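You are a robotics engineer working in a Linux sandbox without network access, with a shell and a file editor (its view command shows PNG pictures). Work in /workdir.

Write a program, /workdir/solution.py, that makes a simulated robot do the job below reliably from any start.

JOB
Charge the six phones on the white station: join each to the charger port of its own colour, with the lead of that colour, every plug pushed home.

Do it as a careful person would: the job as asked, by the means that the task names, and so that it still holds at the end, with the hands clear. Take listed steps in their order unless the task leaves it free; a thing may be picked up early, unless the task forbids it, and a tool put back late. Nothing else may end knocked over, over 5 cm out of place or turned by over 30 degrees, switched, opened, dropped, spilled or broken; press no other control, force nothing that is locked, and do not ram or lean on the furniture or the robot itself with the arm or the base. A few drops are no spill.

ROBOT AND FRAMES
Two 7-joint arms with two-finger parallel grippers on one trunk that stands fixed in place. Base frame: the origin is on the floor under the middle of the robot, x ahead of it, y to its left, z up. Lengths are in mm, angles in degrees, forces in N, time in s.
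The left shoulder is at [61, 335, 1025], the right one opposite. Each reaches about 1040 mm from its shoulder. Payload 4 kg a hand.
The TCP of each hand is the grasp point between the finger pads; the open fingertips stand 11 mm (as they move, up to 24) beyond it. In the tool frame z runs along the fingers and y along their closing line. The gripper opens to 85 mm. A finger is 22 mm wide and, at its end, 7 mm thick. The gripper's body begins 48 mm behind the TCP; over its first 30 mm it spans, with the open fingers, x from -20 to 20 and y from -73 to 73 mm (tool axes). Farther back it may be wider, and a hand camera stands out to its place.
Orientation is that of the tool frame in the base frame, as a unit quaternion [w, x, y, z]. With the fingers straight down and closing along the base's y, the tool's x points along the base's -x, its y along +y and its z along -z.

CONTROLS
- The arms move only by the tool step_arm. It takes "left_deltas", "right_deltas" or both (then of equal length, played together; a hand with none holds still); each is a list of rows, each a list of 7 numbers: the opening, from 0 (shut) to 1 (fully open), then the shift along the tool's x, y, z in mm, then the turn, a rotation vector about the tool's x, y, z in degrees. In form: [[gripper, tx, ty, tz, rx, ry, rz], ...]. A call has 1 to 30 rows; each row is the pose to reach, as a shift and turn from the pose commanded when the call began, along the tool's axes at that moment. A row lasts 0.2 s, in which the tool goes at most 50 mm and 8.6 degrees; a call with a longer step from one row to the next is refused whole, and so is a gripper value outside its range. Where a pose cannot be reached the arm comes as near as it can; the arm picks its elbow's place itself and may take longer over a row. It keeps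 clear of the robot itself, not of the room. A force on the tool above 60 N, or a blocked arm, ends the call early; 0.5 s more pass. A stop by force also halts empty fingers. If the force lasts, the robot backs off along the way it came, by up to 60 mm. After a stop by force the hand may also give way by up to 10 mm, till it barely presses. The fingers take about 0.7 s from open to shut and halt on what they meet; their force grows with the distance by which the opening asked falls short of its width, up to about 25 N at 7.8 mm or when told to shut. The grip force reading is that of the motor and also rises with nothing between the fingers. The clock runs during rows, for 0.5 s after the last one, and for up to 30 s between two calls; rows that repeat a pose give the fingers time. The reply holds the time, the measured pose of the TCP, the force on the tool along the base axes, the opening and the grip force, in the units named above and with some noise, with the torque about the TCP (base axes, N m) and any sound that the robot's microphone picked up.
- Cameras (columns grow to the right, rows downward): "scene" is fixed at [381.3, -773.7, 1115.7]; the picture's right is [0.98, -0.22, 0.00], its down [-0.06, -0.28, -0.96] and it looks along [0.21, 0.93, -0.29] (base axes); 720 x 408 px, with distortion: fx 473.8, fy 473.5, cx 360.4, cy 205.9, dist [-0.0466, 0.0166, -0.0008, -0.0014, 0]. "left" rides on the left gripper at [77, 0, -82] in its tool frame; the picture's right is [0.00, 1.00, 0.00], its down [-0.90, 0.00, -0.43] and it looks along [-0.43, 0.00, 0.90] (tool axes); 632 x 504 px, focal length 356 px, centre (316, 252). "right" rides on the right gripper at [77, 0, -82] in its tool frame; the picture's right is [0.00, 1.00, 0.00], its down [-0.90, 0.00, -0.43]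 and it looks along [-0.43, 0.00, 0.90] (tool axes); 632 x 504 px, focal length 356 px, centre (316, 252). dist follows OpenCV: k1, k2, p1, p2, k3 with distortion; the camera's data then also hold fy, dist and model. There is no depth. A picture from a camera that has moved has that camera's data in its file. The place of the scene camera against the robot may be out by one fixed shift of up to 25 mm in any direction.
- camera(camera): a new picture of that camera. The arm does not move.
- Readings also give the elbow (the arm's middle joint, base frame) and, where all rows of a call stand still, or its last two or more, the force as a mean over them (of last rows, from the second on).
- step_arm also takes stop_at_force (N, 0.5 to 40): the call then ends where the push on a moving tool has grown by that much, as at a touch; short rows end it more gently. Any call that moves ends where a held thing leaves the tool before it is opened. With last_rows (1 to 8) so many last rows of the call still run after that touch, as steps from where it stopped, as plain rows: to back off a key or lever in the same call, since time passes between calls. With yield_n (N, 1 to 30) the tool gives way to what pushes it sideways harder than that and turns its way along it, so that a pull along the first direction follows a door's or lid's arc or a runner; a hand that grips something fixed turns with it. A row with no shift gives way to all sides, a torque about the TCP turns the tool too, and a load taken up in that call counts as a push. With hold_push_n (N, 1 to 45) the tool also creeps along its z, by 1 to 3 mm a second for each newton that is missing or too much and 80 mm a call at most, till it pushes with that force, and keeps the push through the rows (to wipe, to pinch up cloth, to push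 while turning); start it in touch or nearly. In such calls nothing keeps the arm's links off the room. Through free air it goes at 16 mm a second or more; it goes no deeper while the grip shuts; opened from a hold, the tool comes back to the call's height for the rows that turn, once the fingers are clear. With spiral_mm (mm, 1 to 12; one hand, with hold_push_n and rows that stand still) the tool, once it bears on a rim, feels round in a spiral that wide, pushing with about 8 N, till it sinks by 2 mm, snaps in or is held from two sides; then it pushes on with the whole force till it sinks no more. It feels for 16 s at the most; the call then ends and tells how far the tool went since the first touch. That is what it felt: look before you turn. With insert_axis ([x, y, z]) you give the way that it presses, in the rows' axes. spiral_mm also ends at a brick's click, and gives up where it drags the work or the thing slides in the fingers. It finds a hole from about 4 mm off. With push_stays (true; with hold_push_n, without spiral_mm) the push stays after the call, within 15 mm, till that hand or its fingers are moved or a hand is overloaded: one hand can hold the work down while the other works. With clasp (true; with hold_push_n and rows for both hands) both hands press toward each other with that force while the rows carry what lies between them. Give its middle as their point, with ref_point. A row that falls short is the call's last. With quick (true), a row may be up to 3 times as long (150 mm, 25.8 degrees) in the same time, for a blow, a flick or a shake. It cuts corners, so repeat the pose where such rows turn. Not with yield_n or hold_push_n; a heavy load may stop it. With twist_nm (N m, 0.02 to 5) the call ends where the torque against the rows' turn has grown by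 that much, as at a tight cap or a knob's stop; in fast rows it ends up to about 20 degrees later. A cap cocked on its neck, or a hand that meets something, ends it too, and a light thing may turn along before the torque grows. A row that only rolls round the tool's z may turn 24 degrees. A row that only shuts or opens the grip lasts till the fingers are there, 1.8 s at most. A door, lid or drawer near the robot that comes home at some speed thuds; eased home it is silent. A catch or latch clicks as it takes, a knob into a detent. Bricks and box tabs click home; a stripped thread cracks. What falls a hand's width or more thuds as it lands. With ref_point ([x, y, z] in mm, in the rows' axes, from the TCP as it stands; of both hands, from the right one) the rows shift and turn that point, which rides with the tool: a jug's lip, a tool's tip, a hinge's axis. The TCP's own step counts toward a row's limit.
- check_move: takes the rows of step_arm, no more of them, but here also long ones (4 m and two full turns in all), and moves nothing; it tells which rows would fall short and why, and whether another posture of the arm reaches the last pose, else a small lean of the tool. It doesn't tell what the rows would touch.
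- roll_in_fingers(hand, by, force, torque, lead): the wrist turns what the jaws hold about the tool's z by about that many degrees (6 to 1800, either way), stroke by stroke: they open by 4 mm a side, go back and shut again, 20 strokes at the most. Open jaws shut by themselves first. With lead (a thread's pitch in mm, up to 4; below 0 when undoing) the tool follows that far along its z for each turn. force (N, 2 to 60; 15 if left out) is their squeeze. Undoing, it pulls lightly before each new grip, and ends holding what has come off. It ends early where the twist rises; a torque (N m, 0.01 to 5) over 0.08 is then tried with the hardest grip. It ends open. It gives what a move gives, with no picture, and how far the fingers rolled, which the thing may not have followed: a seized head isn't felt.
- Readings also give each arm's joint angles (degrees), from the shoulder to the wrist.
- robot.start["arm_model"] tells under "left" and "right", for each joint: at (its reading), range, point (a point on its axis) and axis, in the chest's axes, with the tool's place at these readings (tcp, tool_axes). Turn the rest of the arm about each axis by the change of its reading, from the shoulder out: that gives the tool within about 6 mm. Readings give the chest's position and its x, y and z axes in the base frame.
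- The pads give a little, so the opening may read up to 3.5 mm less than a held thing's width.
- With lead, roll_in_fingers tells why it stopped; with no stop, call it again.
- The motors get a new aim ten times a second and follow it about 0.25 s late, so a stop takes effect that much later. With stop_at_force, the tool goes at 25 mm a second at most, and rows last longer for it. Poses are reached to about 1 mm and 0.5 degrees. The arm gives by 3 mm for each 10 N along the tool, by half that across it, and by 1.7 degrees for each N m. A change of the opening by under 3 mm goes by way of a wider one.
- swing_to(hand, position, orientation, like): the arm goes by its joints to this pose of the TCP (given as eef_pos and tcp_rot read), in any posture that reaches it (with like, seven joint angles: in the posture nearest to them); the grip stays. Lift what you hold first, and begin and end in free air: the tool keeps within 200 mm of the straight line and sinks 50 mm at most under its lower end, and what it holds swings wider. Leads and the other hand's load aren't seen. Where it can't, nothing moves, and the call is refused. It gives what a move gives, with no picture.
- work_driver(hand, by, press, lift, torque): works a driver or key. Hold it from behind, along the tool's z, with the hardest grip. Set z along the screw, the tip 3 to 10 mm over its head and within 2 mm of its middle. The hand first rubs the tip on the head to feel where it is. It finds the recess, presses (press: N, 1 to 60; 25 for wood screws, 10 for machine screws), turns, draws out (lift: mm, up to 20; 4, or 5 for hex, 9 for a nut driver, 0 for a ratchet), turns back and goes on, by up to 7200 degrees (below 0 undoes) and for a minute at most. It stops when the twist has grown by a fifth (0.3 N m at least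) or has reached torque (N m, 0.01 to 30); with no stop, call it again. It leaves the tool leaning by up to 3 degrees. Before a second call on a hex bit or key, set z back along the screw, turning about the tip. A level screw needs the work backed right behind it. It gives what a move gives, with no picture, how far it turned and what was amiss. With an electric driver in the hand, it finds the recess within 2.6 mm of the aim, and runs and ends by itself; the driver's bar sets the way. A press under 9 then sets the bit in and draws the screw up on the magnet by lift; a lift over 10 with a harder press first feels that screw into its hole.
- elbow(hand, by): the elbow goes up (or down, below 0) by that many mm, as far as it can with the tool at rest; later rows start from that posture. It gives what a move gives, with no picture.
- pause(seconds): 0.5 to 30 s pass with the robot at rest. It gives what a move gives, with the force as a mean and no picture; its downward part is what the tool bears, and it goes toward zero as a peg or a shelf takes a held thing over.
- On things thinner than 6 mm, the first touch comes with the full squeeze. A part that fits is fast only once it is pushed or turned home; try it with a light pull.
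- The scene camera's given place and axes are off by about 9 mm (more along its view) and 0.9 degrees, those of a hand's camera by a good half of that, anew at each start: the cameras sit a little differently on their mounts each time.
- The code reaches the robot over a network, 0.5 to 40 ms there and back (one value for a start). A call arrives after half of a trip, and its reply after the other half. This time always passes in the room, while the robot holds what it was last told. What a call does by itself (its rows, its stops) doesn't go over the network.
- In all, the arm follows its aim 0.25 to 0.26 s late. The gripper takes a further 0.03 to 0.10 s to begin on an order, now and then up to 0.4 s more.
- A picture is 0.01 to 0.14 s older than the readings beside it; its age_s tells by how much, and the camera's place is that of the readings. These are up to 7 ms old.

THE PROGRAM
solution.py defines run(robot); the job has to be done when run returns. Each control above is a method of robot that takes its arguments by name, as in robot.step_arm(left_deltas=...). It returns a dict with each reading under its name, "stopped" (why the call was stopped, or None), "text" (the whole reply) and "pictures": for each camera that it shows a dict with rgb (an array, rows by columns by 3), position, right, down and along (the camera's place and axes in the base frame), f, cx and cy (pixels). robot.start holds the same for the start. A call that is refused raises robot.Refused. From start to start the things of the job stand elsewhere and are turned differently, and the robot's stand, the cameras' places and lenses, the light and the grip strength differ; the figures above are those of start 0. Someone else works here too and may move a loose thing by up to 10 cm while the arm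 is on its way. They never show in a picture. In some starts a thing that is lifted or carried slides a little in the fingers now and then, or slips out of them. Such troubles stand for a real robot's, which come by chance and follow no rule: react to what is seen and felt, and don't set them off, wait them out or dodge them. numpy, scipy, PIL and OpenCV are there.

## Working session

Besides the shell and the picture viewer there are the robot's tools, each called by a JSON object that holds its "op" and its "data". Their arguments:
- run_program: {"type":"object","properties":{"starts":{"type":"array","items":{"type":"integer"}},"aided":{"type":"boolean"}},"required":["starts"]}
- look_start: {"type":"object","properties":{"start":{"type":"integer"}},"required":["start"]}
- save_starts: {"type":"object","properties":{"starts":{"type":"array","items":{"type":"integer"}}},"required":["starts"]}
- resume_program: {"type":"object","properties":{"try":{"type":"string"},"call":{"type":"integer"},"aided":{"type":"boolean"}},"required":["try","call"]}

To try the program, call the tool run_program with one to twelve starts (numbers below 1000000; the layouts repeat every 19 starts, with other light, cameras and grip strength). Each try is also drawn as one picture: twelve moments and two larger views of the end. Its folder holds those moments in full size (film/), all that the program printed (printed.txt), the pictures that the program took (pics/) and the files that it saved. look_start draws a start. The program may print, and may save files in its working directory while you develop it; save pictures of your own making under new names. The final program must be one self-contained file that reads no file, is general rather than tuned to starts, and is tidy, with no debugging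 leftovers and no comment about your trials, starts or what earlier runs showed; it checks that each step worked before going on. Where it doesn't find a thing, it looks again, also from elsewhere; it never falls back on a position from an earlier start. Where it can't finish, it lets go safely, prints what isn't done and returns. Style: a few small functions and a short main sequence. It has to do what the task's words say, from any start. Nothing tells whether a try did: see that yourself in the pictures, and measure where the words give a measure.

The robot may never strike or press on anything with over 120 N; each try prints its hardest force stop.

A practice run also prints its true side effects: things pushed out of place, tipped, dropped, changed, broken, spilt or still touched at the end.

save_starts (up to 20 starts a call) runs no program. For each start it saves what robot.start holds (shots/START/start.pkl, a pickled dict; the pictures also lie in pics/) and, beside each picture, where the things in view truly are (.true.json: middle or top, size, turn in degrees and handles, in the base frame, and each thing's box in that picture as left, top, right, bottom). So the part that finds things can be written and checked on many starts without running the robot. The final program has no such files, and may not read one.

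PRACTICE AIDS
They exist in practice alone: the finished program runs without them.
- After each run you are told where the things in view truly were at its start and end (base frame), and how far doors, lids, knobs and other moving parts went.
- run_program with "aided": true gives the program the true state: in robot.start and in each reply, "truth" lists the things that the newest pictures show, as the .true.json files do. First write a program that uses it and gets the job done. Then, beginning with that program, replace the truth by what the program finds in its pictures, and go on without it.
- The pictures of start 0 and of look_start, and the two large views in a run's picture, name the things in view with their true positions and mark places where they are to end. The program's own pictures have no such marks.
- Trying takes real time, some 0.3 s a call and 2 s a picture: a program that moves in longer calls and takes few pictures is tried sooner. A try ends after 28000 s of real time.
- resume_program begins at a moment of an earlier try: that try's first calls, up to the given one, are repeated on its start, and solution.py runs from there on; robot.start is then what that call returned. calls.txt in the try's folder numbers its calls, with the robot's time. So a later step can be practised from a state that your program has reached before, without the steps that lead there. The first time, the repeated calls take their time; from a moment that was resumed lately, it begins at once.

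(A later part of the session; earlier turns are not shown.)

```bash
cd /workdir; cat dev/p2_arm.py; cat dev/p9_debug.py; cat dev/build.sh; cat dev/brief.py; cat dev/resume.py; cat dev/ed.py; cat dev/show.py; cat dev/load.py; cat dev/ev.py
```

```text
# ---------------------------------------------------------------- the arms

# A hand's frame lies at the TCP, with x away from its camera and z up the fingers.
TOOL = frame(dip=180)
CAMERA = frame((-77, 0, 82), dip=64.5)
FINGERTIP, FINGER_WIDTH, FULL_OPENING = 23.7, 22.0, 85.0
# Heights above a finger's end, and its thickness there.
FINGER_PROFILE = [0, 20, 38, 47, 55, 70], [7, 9, 14, 28, 35, 43]
SPARE_REACH = 18.0
POSTURE = [-35, 30, -70, 90, -150, -88, -40]


class Arm:
    def __init__(self, robot, side):
        self.robot, self.side = robot, side
        self.outward = 1 if side == "left" else -1
        model = robot.start["arm_model"][side]
        shoulder, elbow, wrist = np.array(model["point"])[[1, 3, 5]]
        self.shoulder = shoulder + robot.start["chest position"]
        self.span = distance(shoulder, elbow) + distance(elbow, wrist) - SPARE_REACH
        self.wrist = np.linalg.norm(wrist - model["tcp"]) * UP
        self.rest = frame((480, 520 * self.outward, 1020))
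        self.mount = np.eye(4)
        self.opening = 24.0
        self.read(robot.start)

    def read(self, reply):
        w, x, y, z = reply[self.side + "_tcp_rot"]
        tool = frame(reply[self.side + "_eef_pos"])
        tool[:3, :3] = Rotation.from_quat([x, y, z, w]).as_matrix()
        self.pose = tool @ TOOL
        self.width = reply[self.side + "_width"]
        self.joints = np.array(reply[self.side + "_joint angles"])
        return reply

    @property
    def nimble(self):
        """Whether the arm is in the posture in which the hand can turn far to both sides."""
        return self.joints[1] > 0 > self.joints[5] and abs(self.joints[0]) < 130

    def take_posture(self):
        for pose in (frame((430, 300 * self.outward, 1080)), frame((480, 360 * self.outward, 1120)), self.rest):
            x, y, z, w = Rotation.from_matrix((pose @ TOOL)[:3, :3]).as_quat().tolist()
            with contextlib.suppress(self.robot.Refused):
                self.read(self.robot.swing_to(hand=self.side, position=origin(pose).tolist(),
                                              orientation=[w, x, y, z], like=POSTURE))
                if self.nimble:
                    break
        self.go(self.rest)

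    def coordinates(self, pose):
        """Place and angles, with the yaw counted within the wrist's range."""
        yaw, dip, roll = angles(pose)
        middle = -35 * self.outward
        return np.r_[origin(pose), (yaw - middle + 180) % 360 + middle - 180, dip, roll]

    def path(self, goals, step, turn):
        poses, here = [], self.coordinates(self.pose)
        for goal in map(self.coordinates, goals):
            count = max(np.linalg.norm(goal[:3] - here[:3]) / step, np.linalg.norm(goal[3:] - here[3:]) / turn)
            poses += [frame(c[:3], *c[3:]) for c in np.linspace(here, goal, int(count) + 2)[1:]]
            here = goal
        return poses

    def rows(self, poses):
        changes = [between(self.pose @ TOOL, pose @ TOOL) for pose in poses]
        rows = [np.r_[self.opening / FULL_OPENING, origin(change),
                      Rotation.from_matrix(change[:3, :3]).as_rotvec(degrees=True)].tolist() for change in changes]
        return {self.side + "_deltas": rows}

    def step(self, poses, **options):
        return self.read(self.robot.step_arm(**self.rows(poses), **options))

    def is_at(self, pose):
        off = between(self.pose, pose)
        return np.linalg.norm(origin(off)) < 9 and np.linalg.norm(angles(off)) < 2.4

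    def go(self, *goals, step=30.0, **options):
        """Moves through the goals; tells whether it got to the last."""
        poses = self.path(goals, step, 6) + [goals[-1]]
        calls = [poses[first:first + 30] for first in range(0, len(poses), 30)]
        return all(not self.step(rows, **options)["stopped"] and self.is_at(rows[-1]) for rows in calls)

    def grip(self, opening):
        self.opening = opening
        self.step([self.pose] * 3)

    def pinch(self, hand):
        """Feels its way along the fingers to that pose and shuts them; the width of what they hold, 0 if blocked."""
        if self.go(hand @ frame(16 * UP), step=5, stop_at_force=5):
            self.go(hand, step=4, stop_at_force=5)
        if within(hand, origin(self.pose))[2] > 4:
            return 0
        self.grip(0)
        return self.width

    def in_fingers(self, plug):
        """The pose in the hand of a plug that was gripped there; the fingers centre and straighten it."""
        held = between(self.pose, plug)
        _, dip, roll = angles(held)
        return frame(origin(held) * [1, 0, 1], 0, dip, (roll + 90) % 180 - 90)

    def spans(self, *poses):
        return all(distance(apply(pose, self.wrist), self.shoulder) < self.span for pose in poses)

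    def drawn_in(self, pose):
        """The pose, moved toward the shoulder at its height as far as the arm's span asks."""
        out = apply(pose, self.wrist) - self.shoulder
        excess = np.hypot(*out[:2]) - np.sqrt(self.span ** 2 - out[2] ** 2)
        return frame(-max(excess, 0) * unit(out * [1, 1, 0])) @ pose

    def reaches(self, *goals):
        if not self.spans(*goals):
            return False
        poses = self.path(goals, 60, 7)
        poses = [poses[k] for k in np.unique(np.linspace(0, len(poses) - 1, 30).round().astype(int))]
        return "fall short" not in self.robot.check_move(**self.rows(poses))["text"]

    def look(self):
        return View(self.robot.camera(camera=self.side)["pictures"][self.side], self.mount)


def facing(target, distance, yaw=0.0, lean=0.0, roll=0.0):
    """The hand's pose in which its camera looks at the target from that far."""
    return frame(target, yaw, -lean, roll) @ frame(dip=angles(CAMERA)[1]) @ frame((-distance, 0, 0)) @ np.linalg.inv(CAMERA)


def raised(pose, by):
    return frame(by * UP) @ pose


def fingers(opening, length=69):
    """Points that fill the last part of both fingers, in the hand's frame."""
    x, outward, height, side = np.mgrid[-0.5:0.5:7j, 0:1:5j, 0:length + 1:3, -1:1:2j].reshape(4, -1)
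    y = side * (opening / 2 + outward * np.interp(height, *FINGER_PROFILE))
    return np.column_stack([x * FINGER_WIDTH, y, height - FINGERTIP])


# ======== development logging ========
import pickle, time as _time
np.set_printoptions(precision=2, suppress=True, linewidth=200)
_D = {'n': 0, 'truth': {}, 't': 0, 'calls': 0, 'key': None}
_LOG = open('all.log', 'w') if __name__ != 'solution' else None
class _Spy:
    def __init__(s, robot): s._r = robot; s.start = robot.start; s.Refused = robot.Refused
    def __getattr__(s, name):
        def call(**kw):
            r = getattr(s._r, name)(**kw)
            _D['calls'] += 1; _D['t'] = r.get('t', _D['t']); _D['last'] = r
            if name == 'camera' and 'truth' in r: _D['truth'] = {t['name']: t for t in r['truth']}
            extra = [l[:170] for l in r['text'].split('\n') if not l.startswith(('t:', 'left_', 'right_', 'chest', 'taken', 'stops so far', 'every row', 'left joints', 'right joints'))]
            extra = [l.replace('; the commanded pose is now the measured one', '') for l in extra]
            _LOG.write(f"{_D['calls']} {_D['t']} {name} " + ' '.join(f"{h[0]} {r.get(h + '_eef_pos')} {r.get(h + '_width')} {r.get(h + '_force')} {r.get(h + '_joint angles')}" for h in ('left', 'right') if h + '_deltas' in kw or h in kw.values()) + f' {extra}\n'); _LOG.flush()
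            if extra and name != 'check_move': print('   #', _D['calls'], _D['t'], name, extra)
            for h in ('left', 'right'):
                if np.linalg.norm(r.get(h + '_force', 0)) > 4 and 'spiral_mm' not in kw: print('   #', _D['calls'], 'force', h, r[h + '_force'], r[h + '_eef_pos'])
            return r
        return call
def _tr(key):
    t = _D['truth'].get(f'{key[1]} {key[0]} plug')
    return t and (t['centre'], (t['yaw'] + 270) % 360 - 180, 90 - t.get('tilt', 0))
_look = Arm.look
def _look2(self):
    v = _look(self); _D['n'] += 1; v.n = _D['n']
    pic = dict(_D['last']['pictures'][self.side]); pic['rgb'] = cv2.imencode('.png', pic['rgb'])[1]
    pickle.dump(dict(pic=pic, mount=self.mount, hand=self.pose, side=self.side, width=self.width, truth=_D['truth'], key=_D['key'], call=_D['calls']), open(f'v{v.n:03d}.pkl', 'wb'))
    return v
Arm.look = _look2
_mp = measure_plug
def measure_plug(views, key, *a):
    s, p = _mp(views, key, *a)
    if key == _D['key'] and (len(views) > 2 or s < 0.8) or key != _D['key'] and s > 0.72: print('  measure', [v.n for v in views], key, round(s, 2), None if p is None else np.r_[origin(p), angles(p)].round(1), _tr(key) or '')
    return s, p
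def _wrap(name):
    f = getattr(Job, name)
    def g(self, *a, **k):
        if a and isinstance(a[0], tuple): _D['key'] = a[0]
        print(f'[{_D["calls"]} t={_D["t"]} v={_D["n"]}]', name, *[x for x in a if isinstance(x, (tuple, str))])
        try: return f(self, *a, **k)
        finally: pickle.dump(dict(ports=self.ports, station=self.station, mounts={a.side: a.mount for a in self.arms}, seated=self.seated, in_port=self.in_port, last_seen=self.last_seen, first=self.arms[0].side), open(f'job{_D["calls"]:04d}.pkl', 'wb'))
    setattr(Job, name, g)
for _n in ('survey', 'plug_in', 'recover'): _wrap(_n)
_run = run
def run(robot):
    t = _time.time()
    try:
        with open('log.txt', 'w', buffering=1) as f, contextlib.redirect_stdout(f): _run(_Spy(robot))
    finally:
        print(''.join(l for l in open('log.txt') if l.startswith(('The ', 'All', 'Not', 'Giving')))[-700:], 'real', round(_time.time() - t), 'sim', _D['t'], 'pics', _D['n'])
cd /workdir; cat dev/p1_vision.py dev/p2_arm.py dev/p3_task.py > solution.py
[ "$1" = final ] || cat dev/p9_debug.py >> solution.py
python3 -c "import solution"
import sys,subprocess,re
# brief.py RUN START : clean attempts in one line, others in full
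t=subprocess.run(['sh','/workdir/dev/log.sh',*sys.argv[1:3]],capture_output=True,text=True).stdout
blocks=re.split(r'\n(?=\d+ v=\d+ plug_in)',t); last=None
for b in blocks:
    ins=[l for l in b.split('\n') if l.startswith(' inspect')]
    if len(ins)>4:
        b='\n'.join(l for l in b.split('\n') if not l.startswith(' inspect')); tail='\nINSPECT'+''.join(l[8:] for l in ins)
    else: tail=''
    if 'plug_in' in b and '\nThe' not in b:
        g=re.findall(r'grip (\w)\w* (.*?) short',b); h=re.findall(r'hold (.*)',b); w=re.findall(r'went (\S+ \S+ \S+)',b)
        print(b.split('\n')[0].replace('plug_in ',''),'OK',*(g[0] if g else ''),'| hold',*h,'| went',*w,tail)
    else:
        sig=re.sub(r'^\d+ v=\d+','',b)
        print(b+tail if sig!=last else '  same'+tail); last=sig
import sys,pickle,base64,subprocess,glob
# resume.py RUN/START CALL [extra code]
r,s=sys.argv[1].split('/'); call=int(sys.argv[2])
f=[f for f in sorted(glob.glob(f'/workdir/runs/{int(r):03d}_start{s}/job*.pkl')) if int(f[-8:-4])<=call][-1]
d=pickle.load(open(f,'rb')); st=pickle.load(open('/workdir/shots/0/start.pkl','rb')); d['start']={k:st[k] for k in ('arm_model','chest position')}
subprocess.run(['sh','/workdir/dev/build.sh'])
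open('/workdir/solution.py','a').write(f'''
import base64
_S = pickle.loads(base64.b64decode({base64.b64encode(pickle.dumps(d))!r}))
_init = _Spy.__init__
def _init2(s, robot): _init(s, robot); s.start = {{**_S['start'], **robot.start, **robot.pause(seconds=0.5)}}; _D['calls'] = {call} + 1
_Spy.__init__ = _init2
def _prepare(self):
    self.ports, self.station, self.seated, self.in_port, self.last_seen = [_S[k] for k in ('ports', 'station', 'seated', 'in_port', 'last_seen')]
    self.mat = self.station[2, 3]
    for a in self.arms: a.mount[:] = _S['mounts'][a.side]
    if self.arm.side != _S['first']: self.arms.reverse()
Job.prepare = _prepare
{sys.argv[3] if len(sys.argv)>3 else ''}
''')
print(f)
def sub(s,a,b):
    assert s.count(a)==1,(s.count(a),a); return s.replace(a,b)
def block(s,a,b,new):
    assert s.count(a)==1,(s.count(a),a)
    i=s.index(a); j=s.index(b,i) if b else len(s); return s[:i]+new+s[j:]
import sys,pickle,numpy as np,cv2,glob
# show.py run cols scale n n:crop ...
r,*st=sys.argv[1].split('/'); run=glob.glob(f'/workdir/runs/{int(r):03d}_*'+('start'+st[0] if st else ''))[0]; cols=int(sys.argv[2]); sc=float(sys.argv[3]); ims=[]
for a in sys.argv[4:]:
    n,*c=a.split(':'); d=pickle.load(open(f'{run}/v{int(n):03d}.pkl','rb'))
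    im=cv2.imdecode(d['pic']['rgb'],1)[...,::-1]
    if c: c=[int(x) for x in c[0].split(',')]; im=im[c[1]:c[3],c[0]:c[2]]
    im=cv2.resize(im,None,fx=sc,fy=sc,interpolation=cv2.INTER_CUBIC if sc>1 else cv2.INTER_AREA)
    cv2.putText(im,n+d['side'][0],(3,14),0,.5,(0,255,255),1); ims.append(im)
h=max(i.shape[0] for i in ims); w=max(i.shape[1] for i in ims)
o=np.zeros(((len(ims)+cols-1)//cols*h,cols*w,3),np.uint8)
for k,i in enumerate(ims): o[k//cols*h:k//cols*h+i.shape[0],k%cols*w:k%cols*w+i.shape[1]]=i
cv2.imwrite('/tmp/a.png',o)
import sys,pickle,glob
exec(open('/workdir/dev/p1_vision.py').read()); exec(open('/workdir/dev/p2_arm.py').read()); exec(open('/workdir/dev/dbg.py').read())
np.set_printoptions(precision=2, suppress=True, linewidth=200)
def rundir(run):
    r,s=run.split('/'); return glob.glob(f'/workdir/runs/{int(r):03d}_start{s}')[0]
def V(run,n):
    d=pickle.load(open(f'{rundir(run)}/v{n:03d}.pkl','rb')); d['pic']['rgb']=cv2.imdecode(d['pic']['rgb'],1)
    v=View(d['pic'],d['mount']); v.d=d; v.n=n; return v
def J(run): return pickle.load(open(sorted(glob.glob(rundir(run)+'/job*.pkl'))[0],'rb'))
def TR(v,key):
    t=v.d['truth'].get(f'{key[1]} {key[0]} plug')
    return t and frame(t['centre'],t['yaw']+90,90-t.get('tilt',0))
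def P(p): return np.r_[origin(p),angles(p)].round(1)
exec(open('/workdir/dev/p3_task.py').read())
def JOB(run,n=0):
    class R: Refused=KeyError; start=pickle.load(open('/workdir/shots/0/start.pkl','rb'))
    j=Job(R); d=pickle.load(open(sorted(glob.glob(rundir(run)+'/job*.pkl'))[n],'rb'))
    j.ports=d['ports']; j.station=d['station']; j.mat=j.station[2,3]; j.seated=set(d['seated']); j.in_port=set(d.get('in_port',d['seated'])); j.last_seen=d['last_seen']; return j
exec(open('/workdir/dev/load.py').read())
import re,ast,multiprocessing as mp,time
def cases(runs):
    out=[]
    for run in runs:
        for l in open(rundir(run)+'/printed.txt'):
            m=re.match(r"\s*measure (\[.*?\]) (\(.*?\))",l)
            if m:
                ns,key=ast.literal_eval(m[1]),ast.literal_eval(m[2])
                if len(ns)==3: out.append((run,ns,key))
    return out
```

```bash
cd /workdir; sh dev/build.sh; du -sh runs; df -h /workdir | tail -1
```

```text
1.9G	runs
/dev/vda        252G  3.4G   78G   5% /
```

{"op": "run_program", "data": {"starts": [115,119,120,121,123,127,128,122,125,129,131,132], "aided": true}}

```text
start 115: the program ran to its end; ended at 687 s after 387 calls; force stops 0; side effects: none; picture: runs/016_start115/film.png
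truly, at the start (base frame, mm): red lead middle [645.0, -50.0, 770.0]; large red plug middle [625.0, 44.0, 772.0], turned 0.0 degrees; small red plug middle [665.0, 41.0, 771.0], turned 0.0 degrees; yellow lead middle [573.0, -263.0, 770.0]; large yellow plug middle [553.0, -169.0, 772.0], turned 0.0 degrees; small yellow plug middle [593.0, -172.0, 771.0], turned 0.0 degrees; blue lead middle [645.0, 163.0, 770.0]; large blue plug middle [625.0, 257.0, 772.0], turned 0.0 degrees; small blue plug middle [665.0, 254.0, 771.0], turned 0.0 degrees; pink lead middle [573.0, 163.0, 770.0]; large pink plug middle [553.0, 257.0, 772.0], turned 0.0 degrees; small pink plug middle [593.0, 254.0, 771.0], turned 0.0 degrees; purple lead middle [645.0, -263.0, 770.0]; large purple plug middle [625.0, -169.0, 772.0], turned 0.0 degrees; small purple plug middle [665.0, -172.0, 771.0], turned 0.0 degrees; orange lead middle [573.0, -50.0, 770.0]
truly, at the end (base frame, mm): red lead middle [638.0, 145.0, 789.0]; large red plug middle [687.0, 72.0, 788.0], turned -92.0 degrees; small red plug middle [711.0, 189.0, 823.0], turned -89.0 degrees; yellow lead middle [633.0, 101.0, 789.0]; large yellow plug middle [687.0, 140.0, 788.0], turned -90.0 degrees; small yellow plug middle [711.0, 102.0, 823.0], turned -90.0 degrees; blue lead middle [622.0, -33.0, 792.0]; large blue plug middle [687.0, -64.0, 789.0], turned -91.0 degrees; small blue plug middle [711.0, 13.0, 823.0], turned -89.0 degrees; pink lead middle [620.0, -37.0, 798.0]; large pink plug middle [687.0, 4.0, 788.0], turned -90.0 degrees; small pink plug middle [711.0, -75.0, 824.0], turned -90.0 degrees; purple lead middle [613.0, -179.0, 792.0]; large purple plug middle [687.0, -201.0, 788.0], turned -88.0 degrees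; small purple plug middle [711.0, -162.0, 823.0], turned -90.0 degrees; orange lead middle [627.0, -194.0, 799.0]
All twelve plugs are pushed home.
 real 1898 sim 687.1 pics 79

start 119: the program ran to its end; ended at 754 s after 393 calls; force stops 0; side effects: none; picture: runs/016_start119/film.png
truly, at the start (base frame, mm): red lead middle [645.0, 0.0, 770.0]; large red plug middle [625.0, 94.0, 772.0], turned 0.0 degrees; small red plug middle [665.0, 91.0, 771.0], turned 0.0 degrees; yellow lead middle [573.0, -213.0, 770.0]; large yellow plug middle [553.0, -119.0, 772.0], turned 0.0 degrees; small yellow plug middle [593.0, -122.0, 771.0], turned 0.0 degrees; blue lead middle [645.0, 213.0, 770.0]; large blue plug middle [625.0, 307.0, 772.0], turned 0.0 degrees; small blue plug middle [665.0, 304.0, 771.0], turned 0.0 degrees; pink lead middle [573.0, 213.0, 770.0]; large pink plug middle [553.0, 307.0, 772.0], turned 0.0 degrees; small pink plug middle [593.0, 304.0, 771.0], turned 0.0 degrees; purple lead middle [645.0, -213.0, 770.0]; large purple plug middle [625.0, -119.0, 772.0], turned 0.0 degrees; small purple plug middle [665.0, -122.0, 771.0], turned 0.0 degrees; orange lead middle [573.0, 0.0, 770.0]
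truly, at the end (base frame, mm): red lead middle [628.0, 194.0, 788.0]; large red plug middle [688.0, 122.0, 788.0], turned -91.0 degrees; small red plug middle [711.0, 239.0, 823.0], turned -88.0 degrees; yellow lead middle [633.0, 160.0, 789.0]; large yellow plug middle [688.0, 190.0, 788.0], turned -91.0 degrees; small yellow plug middle [712.0, 153.0, 823.0], turned -91.0 degrees; blue lead middle [621.0, 20.0, 791.0]; large blue plug middle [688.0, -14.0, 789.0], turned -90.0 degrees; small blue plug middle [712.0, 64.0, 823.0], turned -89.0 degrees; pink lead middle [618.0, 14.0, 798.0]; large pink plug middle [688.0, 54.0, 788.0], turned -90.0 degrees; small pink plug middle [712.0, -25.0, 824.0], turned -90.0 degrees; purple lead middle [614.0, -130.0, 791.0]; large purple plug middle [687.0, -150.0, 788.0], turned -89.0 degrees; small purple plug middle [712.0, -112.0, 823.0], turned -90.0 degrees; orange lead middle [628.0, -145.0, 798.0]
All twelve plugs are pushed home.
 real 2067 sim 754.1 pics 79

start 120: the program ran to its end; ended at 685 s after 384 calls; force stops 0; side effects: none; picture: runs/016_start120/film.png
truly, at the start (base frame, mm): red lead middle [535.0, -172.0, 770.0]; large red plug middle [515.0, -78.0, 772.0], turned 0.0 degrees; small red plug middle [555.0, -82.0, 771.0], turned 0.0 degrees; yellow lead middle [463.0, -385.0, 770.0]; large yellow plug middle [443.0, -291.0, 772.0], turned 0.0 degrees; small yellow plug middle [483.0, -295.0, 771.0], turned 0.0 degrees; blue lead middle [535.0, 40.0, 770.0]; large blue plug middle [515.0, 135.0, 772.0], turned 0.0 degrees; small blue plug middle [555.0, 131.0, 771.0], turned 0.0 degrees; pink lead middle [463.0, 40.0, 770.0]; large pink plug middle [443.0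, 135.0, 772.0], turned 0.0 degrees; small pink plug middle [483.0, 131.0, 771.0], turned 0.0 degrees; purple lead middle [535.0, -385.0, 770.0]; large purple plug middle [515.0, -291.0, 772.0], turned 0.0 degrees; small purple plug middle [555.0, -295.0, 771.0], turned 0.0 degrees; orange lead middle [463.0, -172.0, 770.0]
truly, at the end (base frame, mm): red lead middle [529.0, 23.0, 790.0]; large red plug middle [577.0, -50.0, 788.0], turned -91.0 degrees; small red plug middle [602.0, 68.0, 823.0], turned -89.0 degrees; yellow lead middle [526.0, -20.0, 789.0]; large yellow plug middle [577.0, 18.0, 788.0], turned -90.0 degrees; small yellow plug middle [601.0, -20.0, 823.0], turned -91.0 degrees; blue lead middle [509.0, -150.0, 790.0]; large blue plug middle [577.0, -187.0, 788.0], turned -90.0 degrees; small blue plug middle [601.0, -110.0, 823.0], turned -89.0 degrees; pink lead middle [510.0, -155.0, 802.0]; large pink plug middle [577.0, -119.0, 788.0], turned -90.0 degrees; small pink plug middle [601.0, -197.0, 824.0], turned -90.0 degrees; purple lead middle [503.0, -302.0, 790.0]; large purple plug middle [577.0, -323.0, 788.0], turned -89.0 degrees; small purple plug middle [601.0, -284.0, 823.0], turned -89.0 degrees; orange lead middle [518.0, -317.0, 798.0]
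All twelve plugs are pushed home.
 real 1900 sim 685.2 pics 79

start 121: the program ran to its end; ended at 755 s after 415 calls; force stops 0; side effects: none; picture: runs/016_start121/film.png
truly, at the start (base frame, mm): red lead middle [539.0, -118.0, 770.0]; large red plug middle [518.0, -24.0, 772.0], turned 1.0 degrees; small red plug middle [558.0, -27.0, 771.0], turned 1.0 degrees; yellow lead middle [470.0, -332.0, 770.0]; large yellow plug middle [449.0, -238.0, 772.0], turned 1.0 degrees; small yellow plug middle [489.0, -241.0, 771.0], turned 1.0 degrees; blue lead middle [537.0, 95.0, 770.0]; large blue plug middle [516.0, 189.0, 772.0], turned 1.0 degrees; small blue plug middle [556.0, 186.0, 771.0], turned 1.0 degrees; pink lead middle [465.0, 94.0, 770.0]; large pink plug middle [444.0, 188.0, 772.0], turned 1.0 degrees; small pink plug middle [484.0, 185.0, 771.0], turned 1.0 degrees; purple lead middle [542.0, -331.0, 770.0]; large purple plug middle [521.0, -237.0, 772.0], turned 1.0 degrees; small purple plug middle [561.0, -240.0, 771.0], turned 1.0 degrees; orange lead middle [468.0, -119.0, 770.0]
truly, at the end (base frame, mm): red lead middle [530.0, 78.0, 790.0]; large red plug middle [580.0, 5.0, 788.0], turned -91.0 degrees; small red plug middle [603.0, 123.0, 823.0], turned -89.0 degrees; yellow lead middle [530.0, 33.0, 789.0]; large yellow plug middle [580.0, 73.0, 788.0], turned -89.0 degrees; small yellow plug middle [604.0, 36.0, 823.0], turned -91.0 degrees; blue lead middle [516.0, -97.0, 792.0]; large blue plug middle [582.0, -132.0, 789.0], turned -90.0 degrees; small blue plug middle [605.0, -54.0, 824.0], turned -88.0 degrees; pink lead middle [513.0, -103.0, 797.0]; large pink plug middle [581.0, -64.0,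 788.0], turned -90.0 degrees; small pink plug middle [606.0, -142.0, 824.0], turned -89.0 degrees; purple lead middle [510.0, -249.0, 791.0]; large purple plug middle [583.0, -267.0, 788.0], turned -89.0 degrees; small purple plug middle [607.0, -229.0, 823.0], turned -89.0 degrees; orange lead middle [524.0, -263.0, 797.0]
The small yellow plug: the hand was stopped on its way.
The large yellow plug: it didn't snap home.
All twelve plugs are pushed home.
 real 2172 sim 755.1 pics 83

start 123: the program ran to its end; ended at 756 s after 391 calls; force stops 0; side effects: none; picture: runs/016_start123/film.png
truly, at the start (base frame, mm): red lead middle [630.0, 24.0, 770.0]; large red plug middle [611.0, 118.0, 772.0], turned 0.0 degrees; small red plug middle [651.0, 115.0, 771.0], turned 0.0 degrees; yellow lead middle [558.0, -189.0, 770.0]; large yellow plug middle [538.0, -95.0, 772.0], turned 0.0 degrees; small yellow plug middle [578.0, -98.0, 771.0], turned 0.0 degrees; blue lead middle [631.0, 237.0, 770.0]; large blue plug middle [611.0, 331.0, 772.0], turned 0.0 degrees; small blue plug middle [651.0, 328.0, 771.0], turned 0.0 degrees; pink lead middle [559.0, 237.0, 770.0]; large pink plug middle [539.0, 331.0, 772.0], turned 0.0 degrees; small pink plug middle [579.0, 328.0, 771.0], turned 0.0 degrees; purple lead middle [630.0, -189.0, 770.0]; large purple plug middle [610.0, -95.0, 772.0], turned 0.0 degrees; small purple plug middle [650.0, -98.0, 771.0], turned 0.0 degrees; orange lead middle [559.0, 24.0, 770.0]
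truly, at the end (base frame, mm): red lead middle [614.0, 219.0, 788.0]; large red plug middle [673.0, 146.0, 788.0], turned -92.0 degrees; small red plug middle [698.0, 263.0, 823.0], turned -88.0 degrees; yellow lead middle [621.0, 185.0, 790.0]; large yellow plug middle [674.0, 214.0, 788.0], turned -91.0 degrees; small yellow plug middle [697.0, 177.0, 824.0], turned -93.0 degrees; blue lead middle [607.0, 45.0, 791.0]; large blue plug middle [673.0, 10.0, 788.0], turned -91.0 degrees; small blue plug middle [697.0, 87.0, 823.0], turned -89.0 degrees; pink lead middle [604.0, 39.0, 797.0]; large pink plug middle [673.0, 78.0, 788.0], turned -90.0 degrees; small pink plug middle [697.0, 1.0, 824.0], turned -91.0 degrees; purple lead middle [599.0, -108.0, 792.0]; large purple plug middle [673.0, -126.0, 788.0], turned -90.0 degrees; small purple plug middle [697.0, -89.0, 823.0], turned -90.0 degrees; orange lead middle [613.0, -121.0, 798.0]
All twelve plugs are pushed home.
 real 2085 sim 756.3 pics 79

start 127: the program ran to its end; ended at 727 s after 390 calls; force stops 0; side effects: none; picture: runs/016_start127/film.png
truly, at the start (base frame, mm): red lead middle [595.0, -100.0, 770.0]; large red plug middle [575.0, -6.0, 772.0], turned 0.0 degrees; small red plug middle [615.0, -9.0, 771.0], turned 0.0 degrees; yellow lead middle [523.0, -313.0, 770.0]; large yellow plug middle [503.0, -219.0, 772.0], turned 0.0 degrees; small yellow plug middle [543.0, -222.0, 771.0], turned 0.0 degrees; blue lead middle [595.0, 113.0, 770.0]; large blue plug middle [575.0, 207.0, 772.0], turned 0.0 degrees; small blue plug middle [615.0, 204.0, 771.0], turned 0.0 degrees; pink lead middle [523.0, 113.0, 770.0]; large pink plug middle [503.0, 207.0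, 772.0], turned 0.0 degrees; small pink plug middle [543.0, 204.0, 771.0], turned 0.0 degrees; purple lead middle [595.0, -313.0, 770.0]; large purple plug middle [575.0, -219.0, 772.0], turned 0.0 degrees; small purple plug middle [615.0, -222.0, 771.0], turned 0.0 degrees; orange lead middle [523.0, -100.0, 770.0]
truly, at the end (base frame, mm): red lead middle [577.0, 94.0, 788.0]; large red plug middle [637.0, 22.0, 788.0], turned -91.0 degrees; small red plug middle [662.0, 139.0, 823.0], turned -89.0 degrees; yellow lead middle [585.0, 57.0, 790.0]; large yellow plug middle [637.0, 90.0, 788.0], turned -91.0 degrees; small yellow plug middle [661.0, 52.0, 823.0], turned -92.0 degrees; blue lead middle [571.0, -76.0, 790.0]; large blue plug middle [637.0, -114.0, 788.0], turned -90.0 degrees; small blue plug middle [662.0, -37.0, 823.0], turned -90.0 degrees; pink lead middle [572.0, -88.0, 809.0]; large pink plug middle [637.0, -46.0, 788.0], turned -90.0 degrees; small pink plug middle [661.0, -125.0, 824.0], turned -90.0 degrees; purple lead middle [564.0, -227.0, 789.0]; large purple plug middle [637.0, -250.0, 788.0], turned -89.0 degrees; small purple plug middle [661.0, -212.0, 823.0], turned -90.0 degrees; orange lead middle [578.0, -244.0, 797.0]
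All twelve plugs are pushed home.
 real 1972 sim 726.6 pics 80

start 128: the program ran to its end; ended at 720 s after 389 calls; force stops 0; side effects: none; picture: runs/016_start128/film.png
truly, at the start (base frame, mm): red lead middle [595.0, 0.0, 770.0]; large red plug middle [575.0, 94.0, 772.0], turned 0.0 degrees; small red plug middle [615.0, 91.0, 771.0], turned 0.0 degrees; yellow lead middle [523.0, -213.0, 770.0]; large yellow plug middle [503.0, -119.0, 772.0], turned 0.0 degrees; small yellow plug middle [543.0, -122.0, 771.0], turned 0.0 degrees; blue lead middle [595.0, 213.0, 770.0]; large blue plug middle [575.0, 307.0, 772.0], turned 0.0 degrees; small blue plug middle [615.0, 304.0, 771.0], turned 0.0 degrees; pink lead middle [523.0, 213.0, 770.0]; large pink plug middle [503.0, 307.0, 772.0], turned 0.0 degrees; small pink plug middle [543.0, 304.0, 771.0], turned 0.0 degrees; purple lead middle [595.0, -213.0, 770.0]; large purple plug middle [575.0, -119.0, 772.0], turned 0.0 degrees; small purple plug middle [615.0, -122.0, 771.0], turned 0.0 degrees; orange lead middle [523.0, 0.0, 770.0]
truly, at the end (base frame, mm): red lead middle [577.0, 194.0, 788.0]; large red plug middle [637.0, 123.0, 788.0], turned -92.0 degrees; small red plug middle [661.0, 239.0, 823.0], turned -89.0 degrees; yellow lead middle [584.0, 161.0, 790.0]; large yellow plug middle [637.0, 190.0, 788.0], turned -91.0 degrees; small yellow plug middle [662.0, 152.0, 824.0], turned -90.0 degrees; blue lead middle [571.0, 21.0, 790.0]; large blue plug middle [637.0, -14.0, 788.0], turned -90.0 degrees; small blue plug middle [662.0, 63.0, 823.0], turned -90.0 degrees; pink lead middle [580.0, 17.0, 806.0]; large pink plug middle [637.0, 54.0, 788.0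], turned -90.0 degrees; small pink plug middle [662.0, -24.0, 824.0], turned -90.0 degrees; purple lead middle [564.0, -130.0, 790.0]; large purple plug middle [637.0, -150.0, 788.0], turned -90.0 degrees; small purple plug middle [661.0, -112.0, 823.0], turned -90.0 degrees; orange lead middle [578.0, -145.0, 798.0]
All twelve plugs are pushed home.
 real 2000 sim 720.1 pics 79

start 122: the program ran to its end; ended at 743 s after 436 calls; force stops 0; side effects: none; picture: runs/016_start122/film.png
truly, at the start (base frame, mm): red lead middle [545.0, 50.0, 770.0]; large red plug middle [525.0, 144.0, 772.0], turned 0.0 degrees; small red plug middle [565.0, 141.0, 771.0], turned 0.0 degrees; yellow lead middle [473.0, -163.0, 770.0]; large yellow plug middle [453.0, -69.0, 772.0], turned 0.0 degrees; small yellow plug middle [493.0, -72.0, 771.0], turned 0.0 degrees; blue lead middle [545.0, 263.0, 770.0]; large blue plug middle [525.0, 357.0, 772.0], turned 0.0 degrees; small blue plug middle [565.0, 354.0, 771.0], turned 0.0 degrees; pink lead middle [473.0, 263.0, 770.0]; large pink plug middle [453.0, 357.0, 772.0], turned 0.0 degrees; small pink plug middle [493.0, 354.0, 771.0], turned 0.0 degrees; purple lead middle [545.0, -163.0, 770.0]; large purple plug middle [525.0, -69.0, 772.0], turned 0.0 degrees; small purple plug middle [565.0, -72.0, 771.0], turned 0.0 degrees; orange lead middle [473.0, 50.0, 770.0]
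truly, at the end (base frame, mm): red lead middle [527.0, 244.0, 788.0]; large red plug middle [587.0, 172.0, 788.0], turned -92.0 degrees; small red plug middle [611.0, 289.0, 823.0], turned -88.0 degrees; yellow lead middle [537.0, 202.0, 790.0]; large yellow plug middle [588.0, 240.0, 788.0], turned -90.0 degrees; small yellow plug middle [612.0, 202.0, 823.0], turned -91.0 degrees; blue lead middle [521.0, 72.0, 791.0]; large blue plug middle [588.0, 36.0, 788.0], turned -90.0 degrees; small blue plug middle [612.0, 113.0, 823.0], turned -89.0 degrees; pink lead middle [529.0, 71.0, 799.0]; large pink plug middle [588.0, 104.0, 788.0], turned -90.0 degrees; small pink plug middle [612.0, 26.0, 824.0], turned -90.0 degrees; purple lead middle [514.0, -79.0, 790.0]; large purple plug middle [587.0, -100.0, 788.0], turned -89.0 degrees; small purple plug middle [611.0, -63.0, 823.0], turned -89.0 degrees; orange lead middle [528.0, -94.0, 797.0]
All twelve plugs are pushed home.
 real 2114 sim 743.2 pics 79

start 125: the program ran to its end; ended at 784 s after 412 calls; force stops 0; side effects: none; picture: runs/016_start125/film.png
truly, at the start (base frame, mm): red lead middle [645.0, -150.0, 770.0]; large red plug middle [625.0, -56.0, 772.0], turned 0.0 degrees; small red plug middle [665.0, -59.0, 771.0], turned 0.0 degrees; yellow lead middle [573.0, -363.0, 770.0]; large yellow plug middle [553.0, -269.0, 772.0], turned 0.0 degrees; small yellow plug middle [593.0, -272.0, 771.0], turned 0.0 degrees; blue lead middle [645.0, 63.0, 770.0]; large blue plug middle [625.0, 157.0, 772.0], turned 0.0 degrees; small blue plug middle [665.0, 154.0, 771.0], turned 0.0 degrees; pink lead middle [573.0, 63.0, 770.0]; large pink plug middle [553.0, 157.0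, 772.0], turned 0.0 degrees; small pink plug middle [593.0, 154.0, 771.0], turned 0.0 degrees; purple lead middle [645.0, -363.0, 770.0]; large purple plug middle [625.0, -269.0, 772.0], turned 0.0 degrees; small purple plug middle [665.0, -272.0, 771.0], turned 0.0 degrees; orange lead middle [573.0, -150.0, 770.0]
truly, at the end (base frame, mm): red lead middle [627.0, 44.0, 788.0]; large red plug middle [688.0, -27.0, 788.0], turned -92.0 degrees; small red plug middle [712.0, 89.0, 823.0], turned -88.0 degrees; yellow lead middle [635.0, 9.0, 790.0]; large yellow plug middle [688.0, 40.0, 788.0], turned -90.0 degrees; small yellow plug middle [712.0, 2.0, 823.0], turned -91.0 degrees; blue lead middle [622.0, -133.0, 792.0]; large blue plug middle [687.0, -164.0, 789.0], turned -91.0 degrees; small blue plug middle [711.0, -88.0, 823.0], turned -88.0 degrees; pink lead middle [622.0, -135.0, 796.0]; large pink plug middle [687.0, -96.0, 788.0], turned -90.0 degrees; small pink plug middle [710.0, -175.0, 823.0], turned -89.0 degrees; purple lead middle [614.0, -279.0, 791.0]; large purple plug middle [688.0, -300.0, 788.0], turned -90.0 degrees; small purple plug middle [711.0, -263.0, 823.0], turned -88.0 degrees; orange lead middle [628.0, -294.0, 798.0]
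The small blue plug: the hand was stopped on its way.
All twelve plugs are pushed home.
 real 2226 sim 784.2 pics 84

start 129: the program crashed; ended at 198 s after 154 calls; force stops 0; side effects: none; picture: runs/016_start129/film.png
truly, at the start (base frame, mm): red lead middle [645.0, -150.0, 770.0]; large red plug middle [625.0, -56.0, 772.0], turned 0.0 degrees; small red plug middle [665.0, -59.0, 771.0], turned 0.0 degrees; yellow lead middle [573.0, -363.0, 770.0]; large yellow plug middle [553.0, -269.0, 772.0], turned 0.0 degrees; small yellow plug middle [593.0, -272.0, 771.0], turned 0.0 degrees; blue lead middle [645.0, 63.0, 770.0]; large blue plug middle [625.0, 157.0, 772.0], turned 0.0 degrees; small blue plug middle [665.0, 154.0, 771.0], turned 0.0 degrees; pink lead middle [573.0, 63.0, 770.0]; large pink plug middle [553.0, 157.0, 772.0], turned 0.0 degrees; small pink plug middle [593.0, 154.0, 771.0], turned 0.0 degrees; purple lead middle [645.0, -363.0, 770.0]; large purple plug middle [625.0, -269.0, 772.0], turned 0.0 degrees; small purple plug middle [665.0, -272.0, 771.0], turned 0.0 degrees; orange lead middle [573.0, -150.0, 770.0]
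truly, at the end (base frame, mm): red lead middle [645.0, -150.0, 770.0]; large red plug middle [625.0, -56.0, 772.0], turned 0.0 degrees; small red plug middle [665.0, -59.0, 771.0], turned 0.0 degrees; yellow lead middle [573.0, -363.0, 770.0]; large yellow plug middle [553.0, -269.0, 772.0], turned 0.0 degrees; small yellow plug middle [593.0, -272.0, 771.0], turned 0.0 degrees; blue lead middle [645.0, 63.0, 770.0]; large blue plug middle [625.0, 157.0, 772.0], turned 0.0 degrees; small blue plug middle [665.0, 154.0, 771.0], turned 0.0 degrees; pink lead middle [573.0, 63.0, 770.0]; large pink plug middle [553.0, 157.0, 772.0], turned 0.0 degrees; small pink plug middle [593.0, 154.0, 771.0], turned 0.0 degrees; purple lead middle [645.0, -363.0, 770.0]; large purple plug middle [625.0, -269.0, 772.0], turned 0.0 degrees; small purple plug middle [665.0, -272.0, 771.0], turned 0.0 degrees; orange lead middle [573.0, -150.0, 770.0]
Giving up: not all ports were found.
 real 402 sim 198.2 pics 48
Traceback (most recent call last):
  File "solution.py", line 1128, in run
    with open('log.txt', 'w', buffering=1) as f, contextlib.redirect_stdout(f): _run(_Spy(robot))
                                                                                ~~~~^^^^^^^^^^^^^
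  File "solution.py", line 1074, in run
    job.overview(0)  # debug
    ~~~~~~~~~~~~^^^
  File "solution.py", line 662, in overview
    return self.look_from([facing(apply(self.station, [-75, along, 0]), 280, yaw, lean) for lean in (-5, 5)])
                                  ~~~~~^^^^^^^^^^^^^^^^^^^^^^^^^^^^^^^
  File "solution.py", line 64, in apply
    return np.asarray(points) @ pose[:3, :3].T + origin(pose)
                                ~~~~^^^^^^^^
TypeError: 'NoneType' object is not subscriptable

start 131: the program ran to its end; ended at 728 s after 420 calls; force stops 0; side effects: none; picture: runs/016_start131/film.png
truly, at the start (base frame, mm): red lead middle [595.0, -100.0, 770.0]; large red plug middle [575.0, -6.0, 772.0], turned 0.0 degrees; small red plug middle [615.0, -9.0, 771.0], turned 0.0 degrees; yellow lead middle [523.0, -313.0, 770.0]; large yellow plug middle [503.0, -219.0, 772.0], turned 0.0 degrees; small yellow plug middle [543.0, -222.0, 771.0], turned 0.0 degrees; blue lead middle [595.0, 113.0, 770.0]; large blue plug middle [575.0, 207.0, 772.0], turned 0.0 degrees; small blue plug middle [615.0, 204.0, 771.0], turned 0.0 degrees; pink lead middle [523.0, 113.0, 770.0]; large pink plug middle [503.0, 207.0, 772.0], turned 0.0 degrees; small pink plug middle [543.0, 204.0, 771.0], turned 0.0 degrees; purple lead middle [595.0, -313.0, 770.0]; large purple plug middle [575.0, -219.0, 772.0], turned 0.0 degrees; small purple plug middle [615.0, -222.0, 771.0], turned 0.0 degrees; orange lead middle [523.0, -100.0, 770.0]
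truly, at the end (base frame, mm): red lead middle [580.0, 90.0, 787.0]; large red plug middle [638.0, 22.0, 788.0], turned -91.0 degrees; small red plug middle [662.0, 139.0, 823.0], turned -89.0 degrees; yellow lead middle [586.0, 49.0, 789.0]; large yellow plug middle [638.0, 90.0, 788.0], turned -89.0 degrees; small yellow plug middle [661.0, 53.0, 823.0], turned -92.0 degrees; blue lead middle [585.0, -82.0, 788.0]; large blue plug middle [637.0, -114.0, 789.0], turned 90.0 degrees; small blue plug middle [661.0, -36.0, 823.0], turned -87.0 degrees; pink lead middle [570.0, -91.0, 798.0]; large pink plug middle [637.0, -46.0, 788.0], turned -90.0 degrees; small pink plug middle [662.0, -125.0, 824.0], turned -90.0 degrees; purple lead middle [564.0, -230.0, 791.0]; large purple plug middle [637.0, -250.0, 788.0], turned -89.0 degrees; small purple plug middle [661.0, -212.0, 823.0], turned -90.0 degrees; orange lead middle [577.0, -245.0, 798.0]
All twelve plugs are pushed home.
 real 2107 sim 728.2 pics 79

start 132: the program ran to its end; ended at 733 s after 387 calls; force stops 0; side effects: none; picture: runs/016_start132/film.png
truly, at the start (base frame, mm): red lead middle [595.0, -100.0, 770.0]; large red plug middle [575.0, -6.0, 772.0], turned 0.0 degrees; small red plug middle [615.0, -9.0, 771.0], turned 0.0 degrees; yellow lead middle [523.0, -313.0, 770.0]; large yellow plug middle [503.0, -219.0, 772.0], turned 0.0 degrees; small yellow plug middle [543.0, -222.0, 771.0], turned 0.0 degrees; blue lead middle [595.0, 113.0, 770.0]; large blue plug middle [575.0, 207.0, 772.0], turned 0.0 degrees; small blue plug middle [615.0, 204.0, 771.0], turned 0.0 degrees; pink lead middle [523.0, 113.0, 770.0]; large pink plug middle [503.0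, 207.0, 772.0], turned 0.0 degrees; small pink plug middle [543.0, 204.0, 771.0], turned 0.0 degrees; purple lead middle [595.0, -313.0, 770.0]; large purple plug middle [575.0, -219.0, 772.0], turned 0.0 degrees; small purple plug middle [615.0, -222.0, 771.0], turned 0.0 degrees; orange lead middle [523.0, -100.0, 770.0]
truly, at the end (base frame, mm): red lead middle [577.0, 94.0, 788.0]; large red plug middle [638.0, 22.0, 788.0], turned -92.0 degrees; small red plug middle [662.0, 139.0, 823.0], turned -88.0 degrees; yellow lead middle [587.0, 56.0, 790.0]; large yellow plug middle [638.0, 90.0, 788.0], turned -91.0 degrees; small yellow plug middle [662.0, 53.0, 824.0], turned -92.0 degrees; blue lead middle [571.0, -81.0, 792.0]; large blue plug middle [638.0, -114.0, 788.0], turned -90.0 degrees; small blue plug middle [662.0, -37.0, 823.0], turned -89.0 degrees; pink lead middle [577.0, -82.0, 800.0]; large pink plug middle [638.0, -46.0, 788.0], turned -90.0 degrees; small pink plug middle [662.0, -125.0, 825.0], turned -90.0 degrees; purple lead middle [564.0, -230.0, 790.0]; large purple plug middle [638.0, -250.0, 788.0], turned -90.0 degrees; small purple plug middle [662.0, -212.0, 823.0], turned -90.0 degrees; orange lead middle [578.0, -245.0, 798.0]
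All twelve plugs are pushed home.
 real 2087 sim 733.1 pics 79
```

```bash
cd /workdir; grep -E "survey" runs/016_start*/log.txt | grep -v '\] survey'; python3 dev/show.py 16/129 3 0.8 1 3 6 8 12 14
```

```text
runs/016_start115/log.txt:survey 16 [9, 14, 15, 12, 8, 9, 12, 9, 10, 6, 7, 6] 0.11 [699.68 -29.66 767.73]
runs/016_start119/log.txt:survey 16 [13, 15, 10, 11, 10, 8, 14, 9, 9, 9, 7, 7] 0.14 [700.05  19.77 767.86]
runs/016_start120/log.txt:survey 16 [10, 11, 14, 11, 8, 11, 7, 8, 11, 7, 11, 8] 0.12 [ 589.49 -152.64  767.8 ]
runs/016_start121/log.txt:survey 16 [11, 12, 12, 8, 8, 9, 11, 7, 8, 11, 10, 8] 0.14 [593.13 -97.51 767.48]
runs/016_start122/log.txt:survey 16 [10, 9, 9, 9, 11, 13, 13, 10, 12, 10, 10, 7] 0.1 [599.48  69.79 767.62]
runs/016_start123/log.txt:survey 16 [10, 11, 14, 13, 7, 5, 6, 7, 4, 8, 5, 6] 0.13 [685.4   44.33 767.63]
runs/016_start125/log.txt:survey 16 [11, 16, 11, 9, 9, 7, 14, 6, 8, 7, 7, 6] 0.11 [ 699.84 -129.75  767.79]
runs/016_start127/log.txt:survey 16 [13, 13, 8, 9, 9, 9, 10, 10, 11, 7, 7, 5] 0.12 [649.9  -80.49 767.5 ]
runs/016_start128/log.txt:survey 16 [8, 11, 12, 8, 13, 13, 9, 10, 8, 11, 9, 7] 0.12 [649.84  19.63 767.62]
runs/016_start129/log.txt:survey 16 [7, 9, 11, 11, 13, 7, 8, 14, 7] 0.1 [707.08  31.61 763.16]
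runs/016_start129/log.txt:survey 32 [16, 16, 22, 22, 24, 18, 19, 6, 23, 13, 7] 0.13 [705.76 -23.55 763.79]
runs/016_start129/log.txt:survey 48 [25, 25, 34, 38, 38, 24, 34, 13, 30, 22, 10] 0.15 [705.9  -23.54 763.86]
runs/016_start131/log.txt:survey 16 [8, 11, 11, 16, 12, 9, 14, 11, 6, 6, 10, 6] 0.12 [649.37 -79.72 767.51]
runs/016_start132/log.txt:survey 16 [11, 13, 15, 12, 9, 11, 12, 7, 11, 7, 7, 7] 0.1 [649.59 -80.02 767.79]
```

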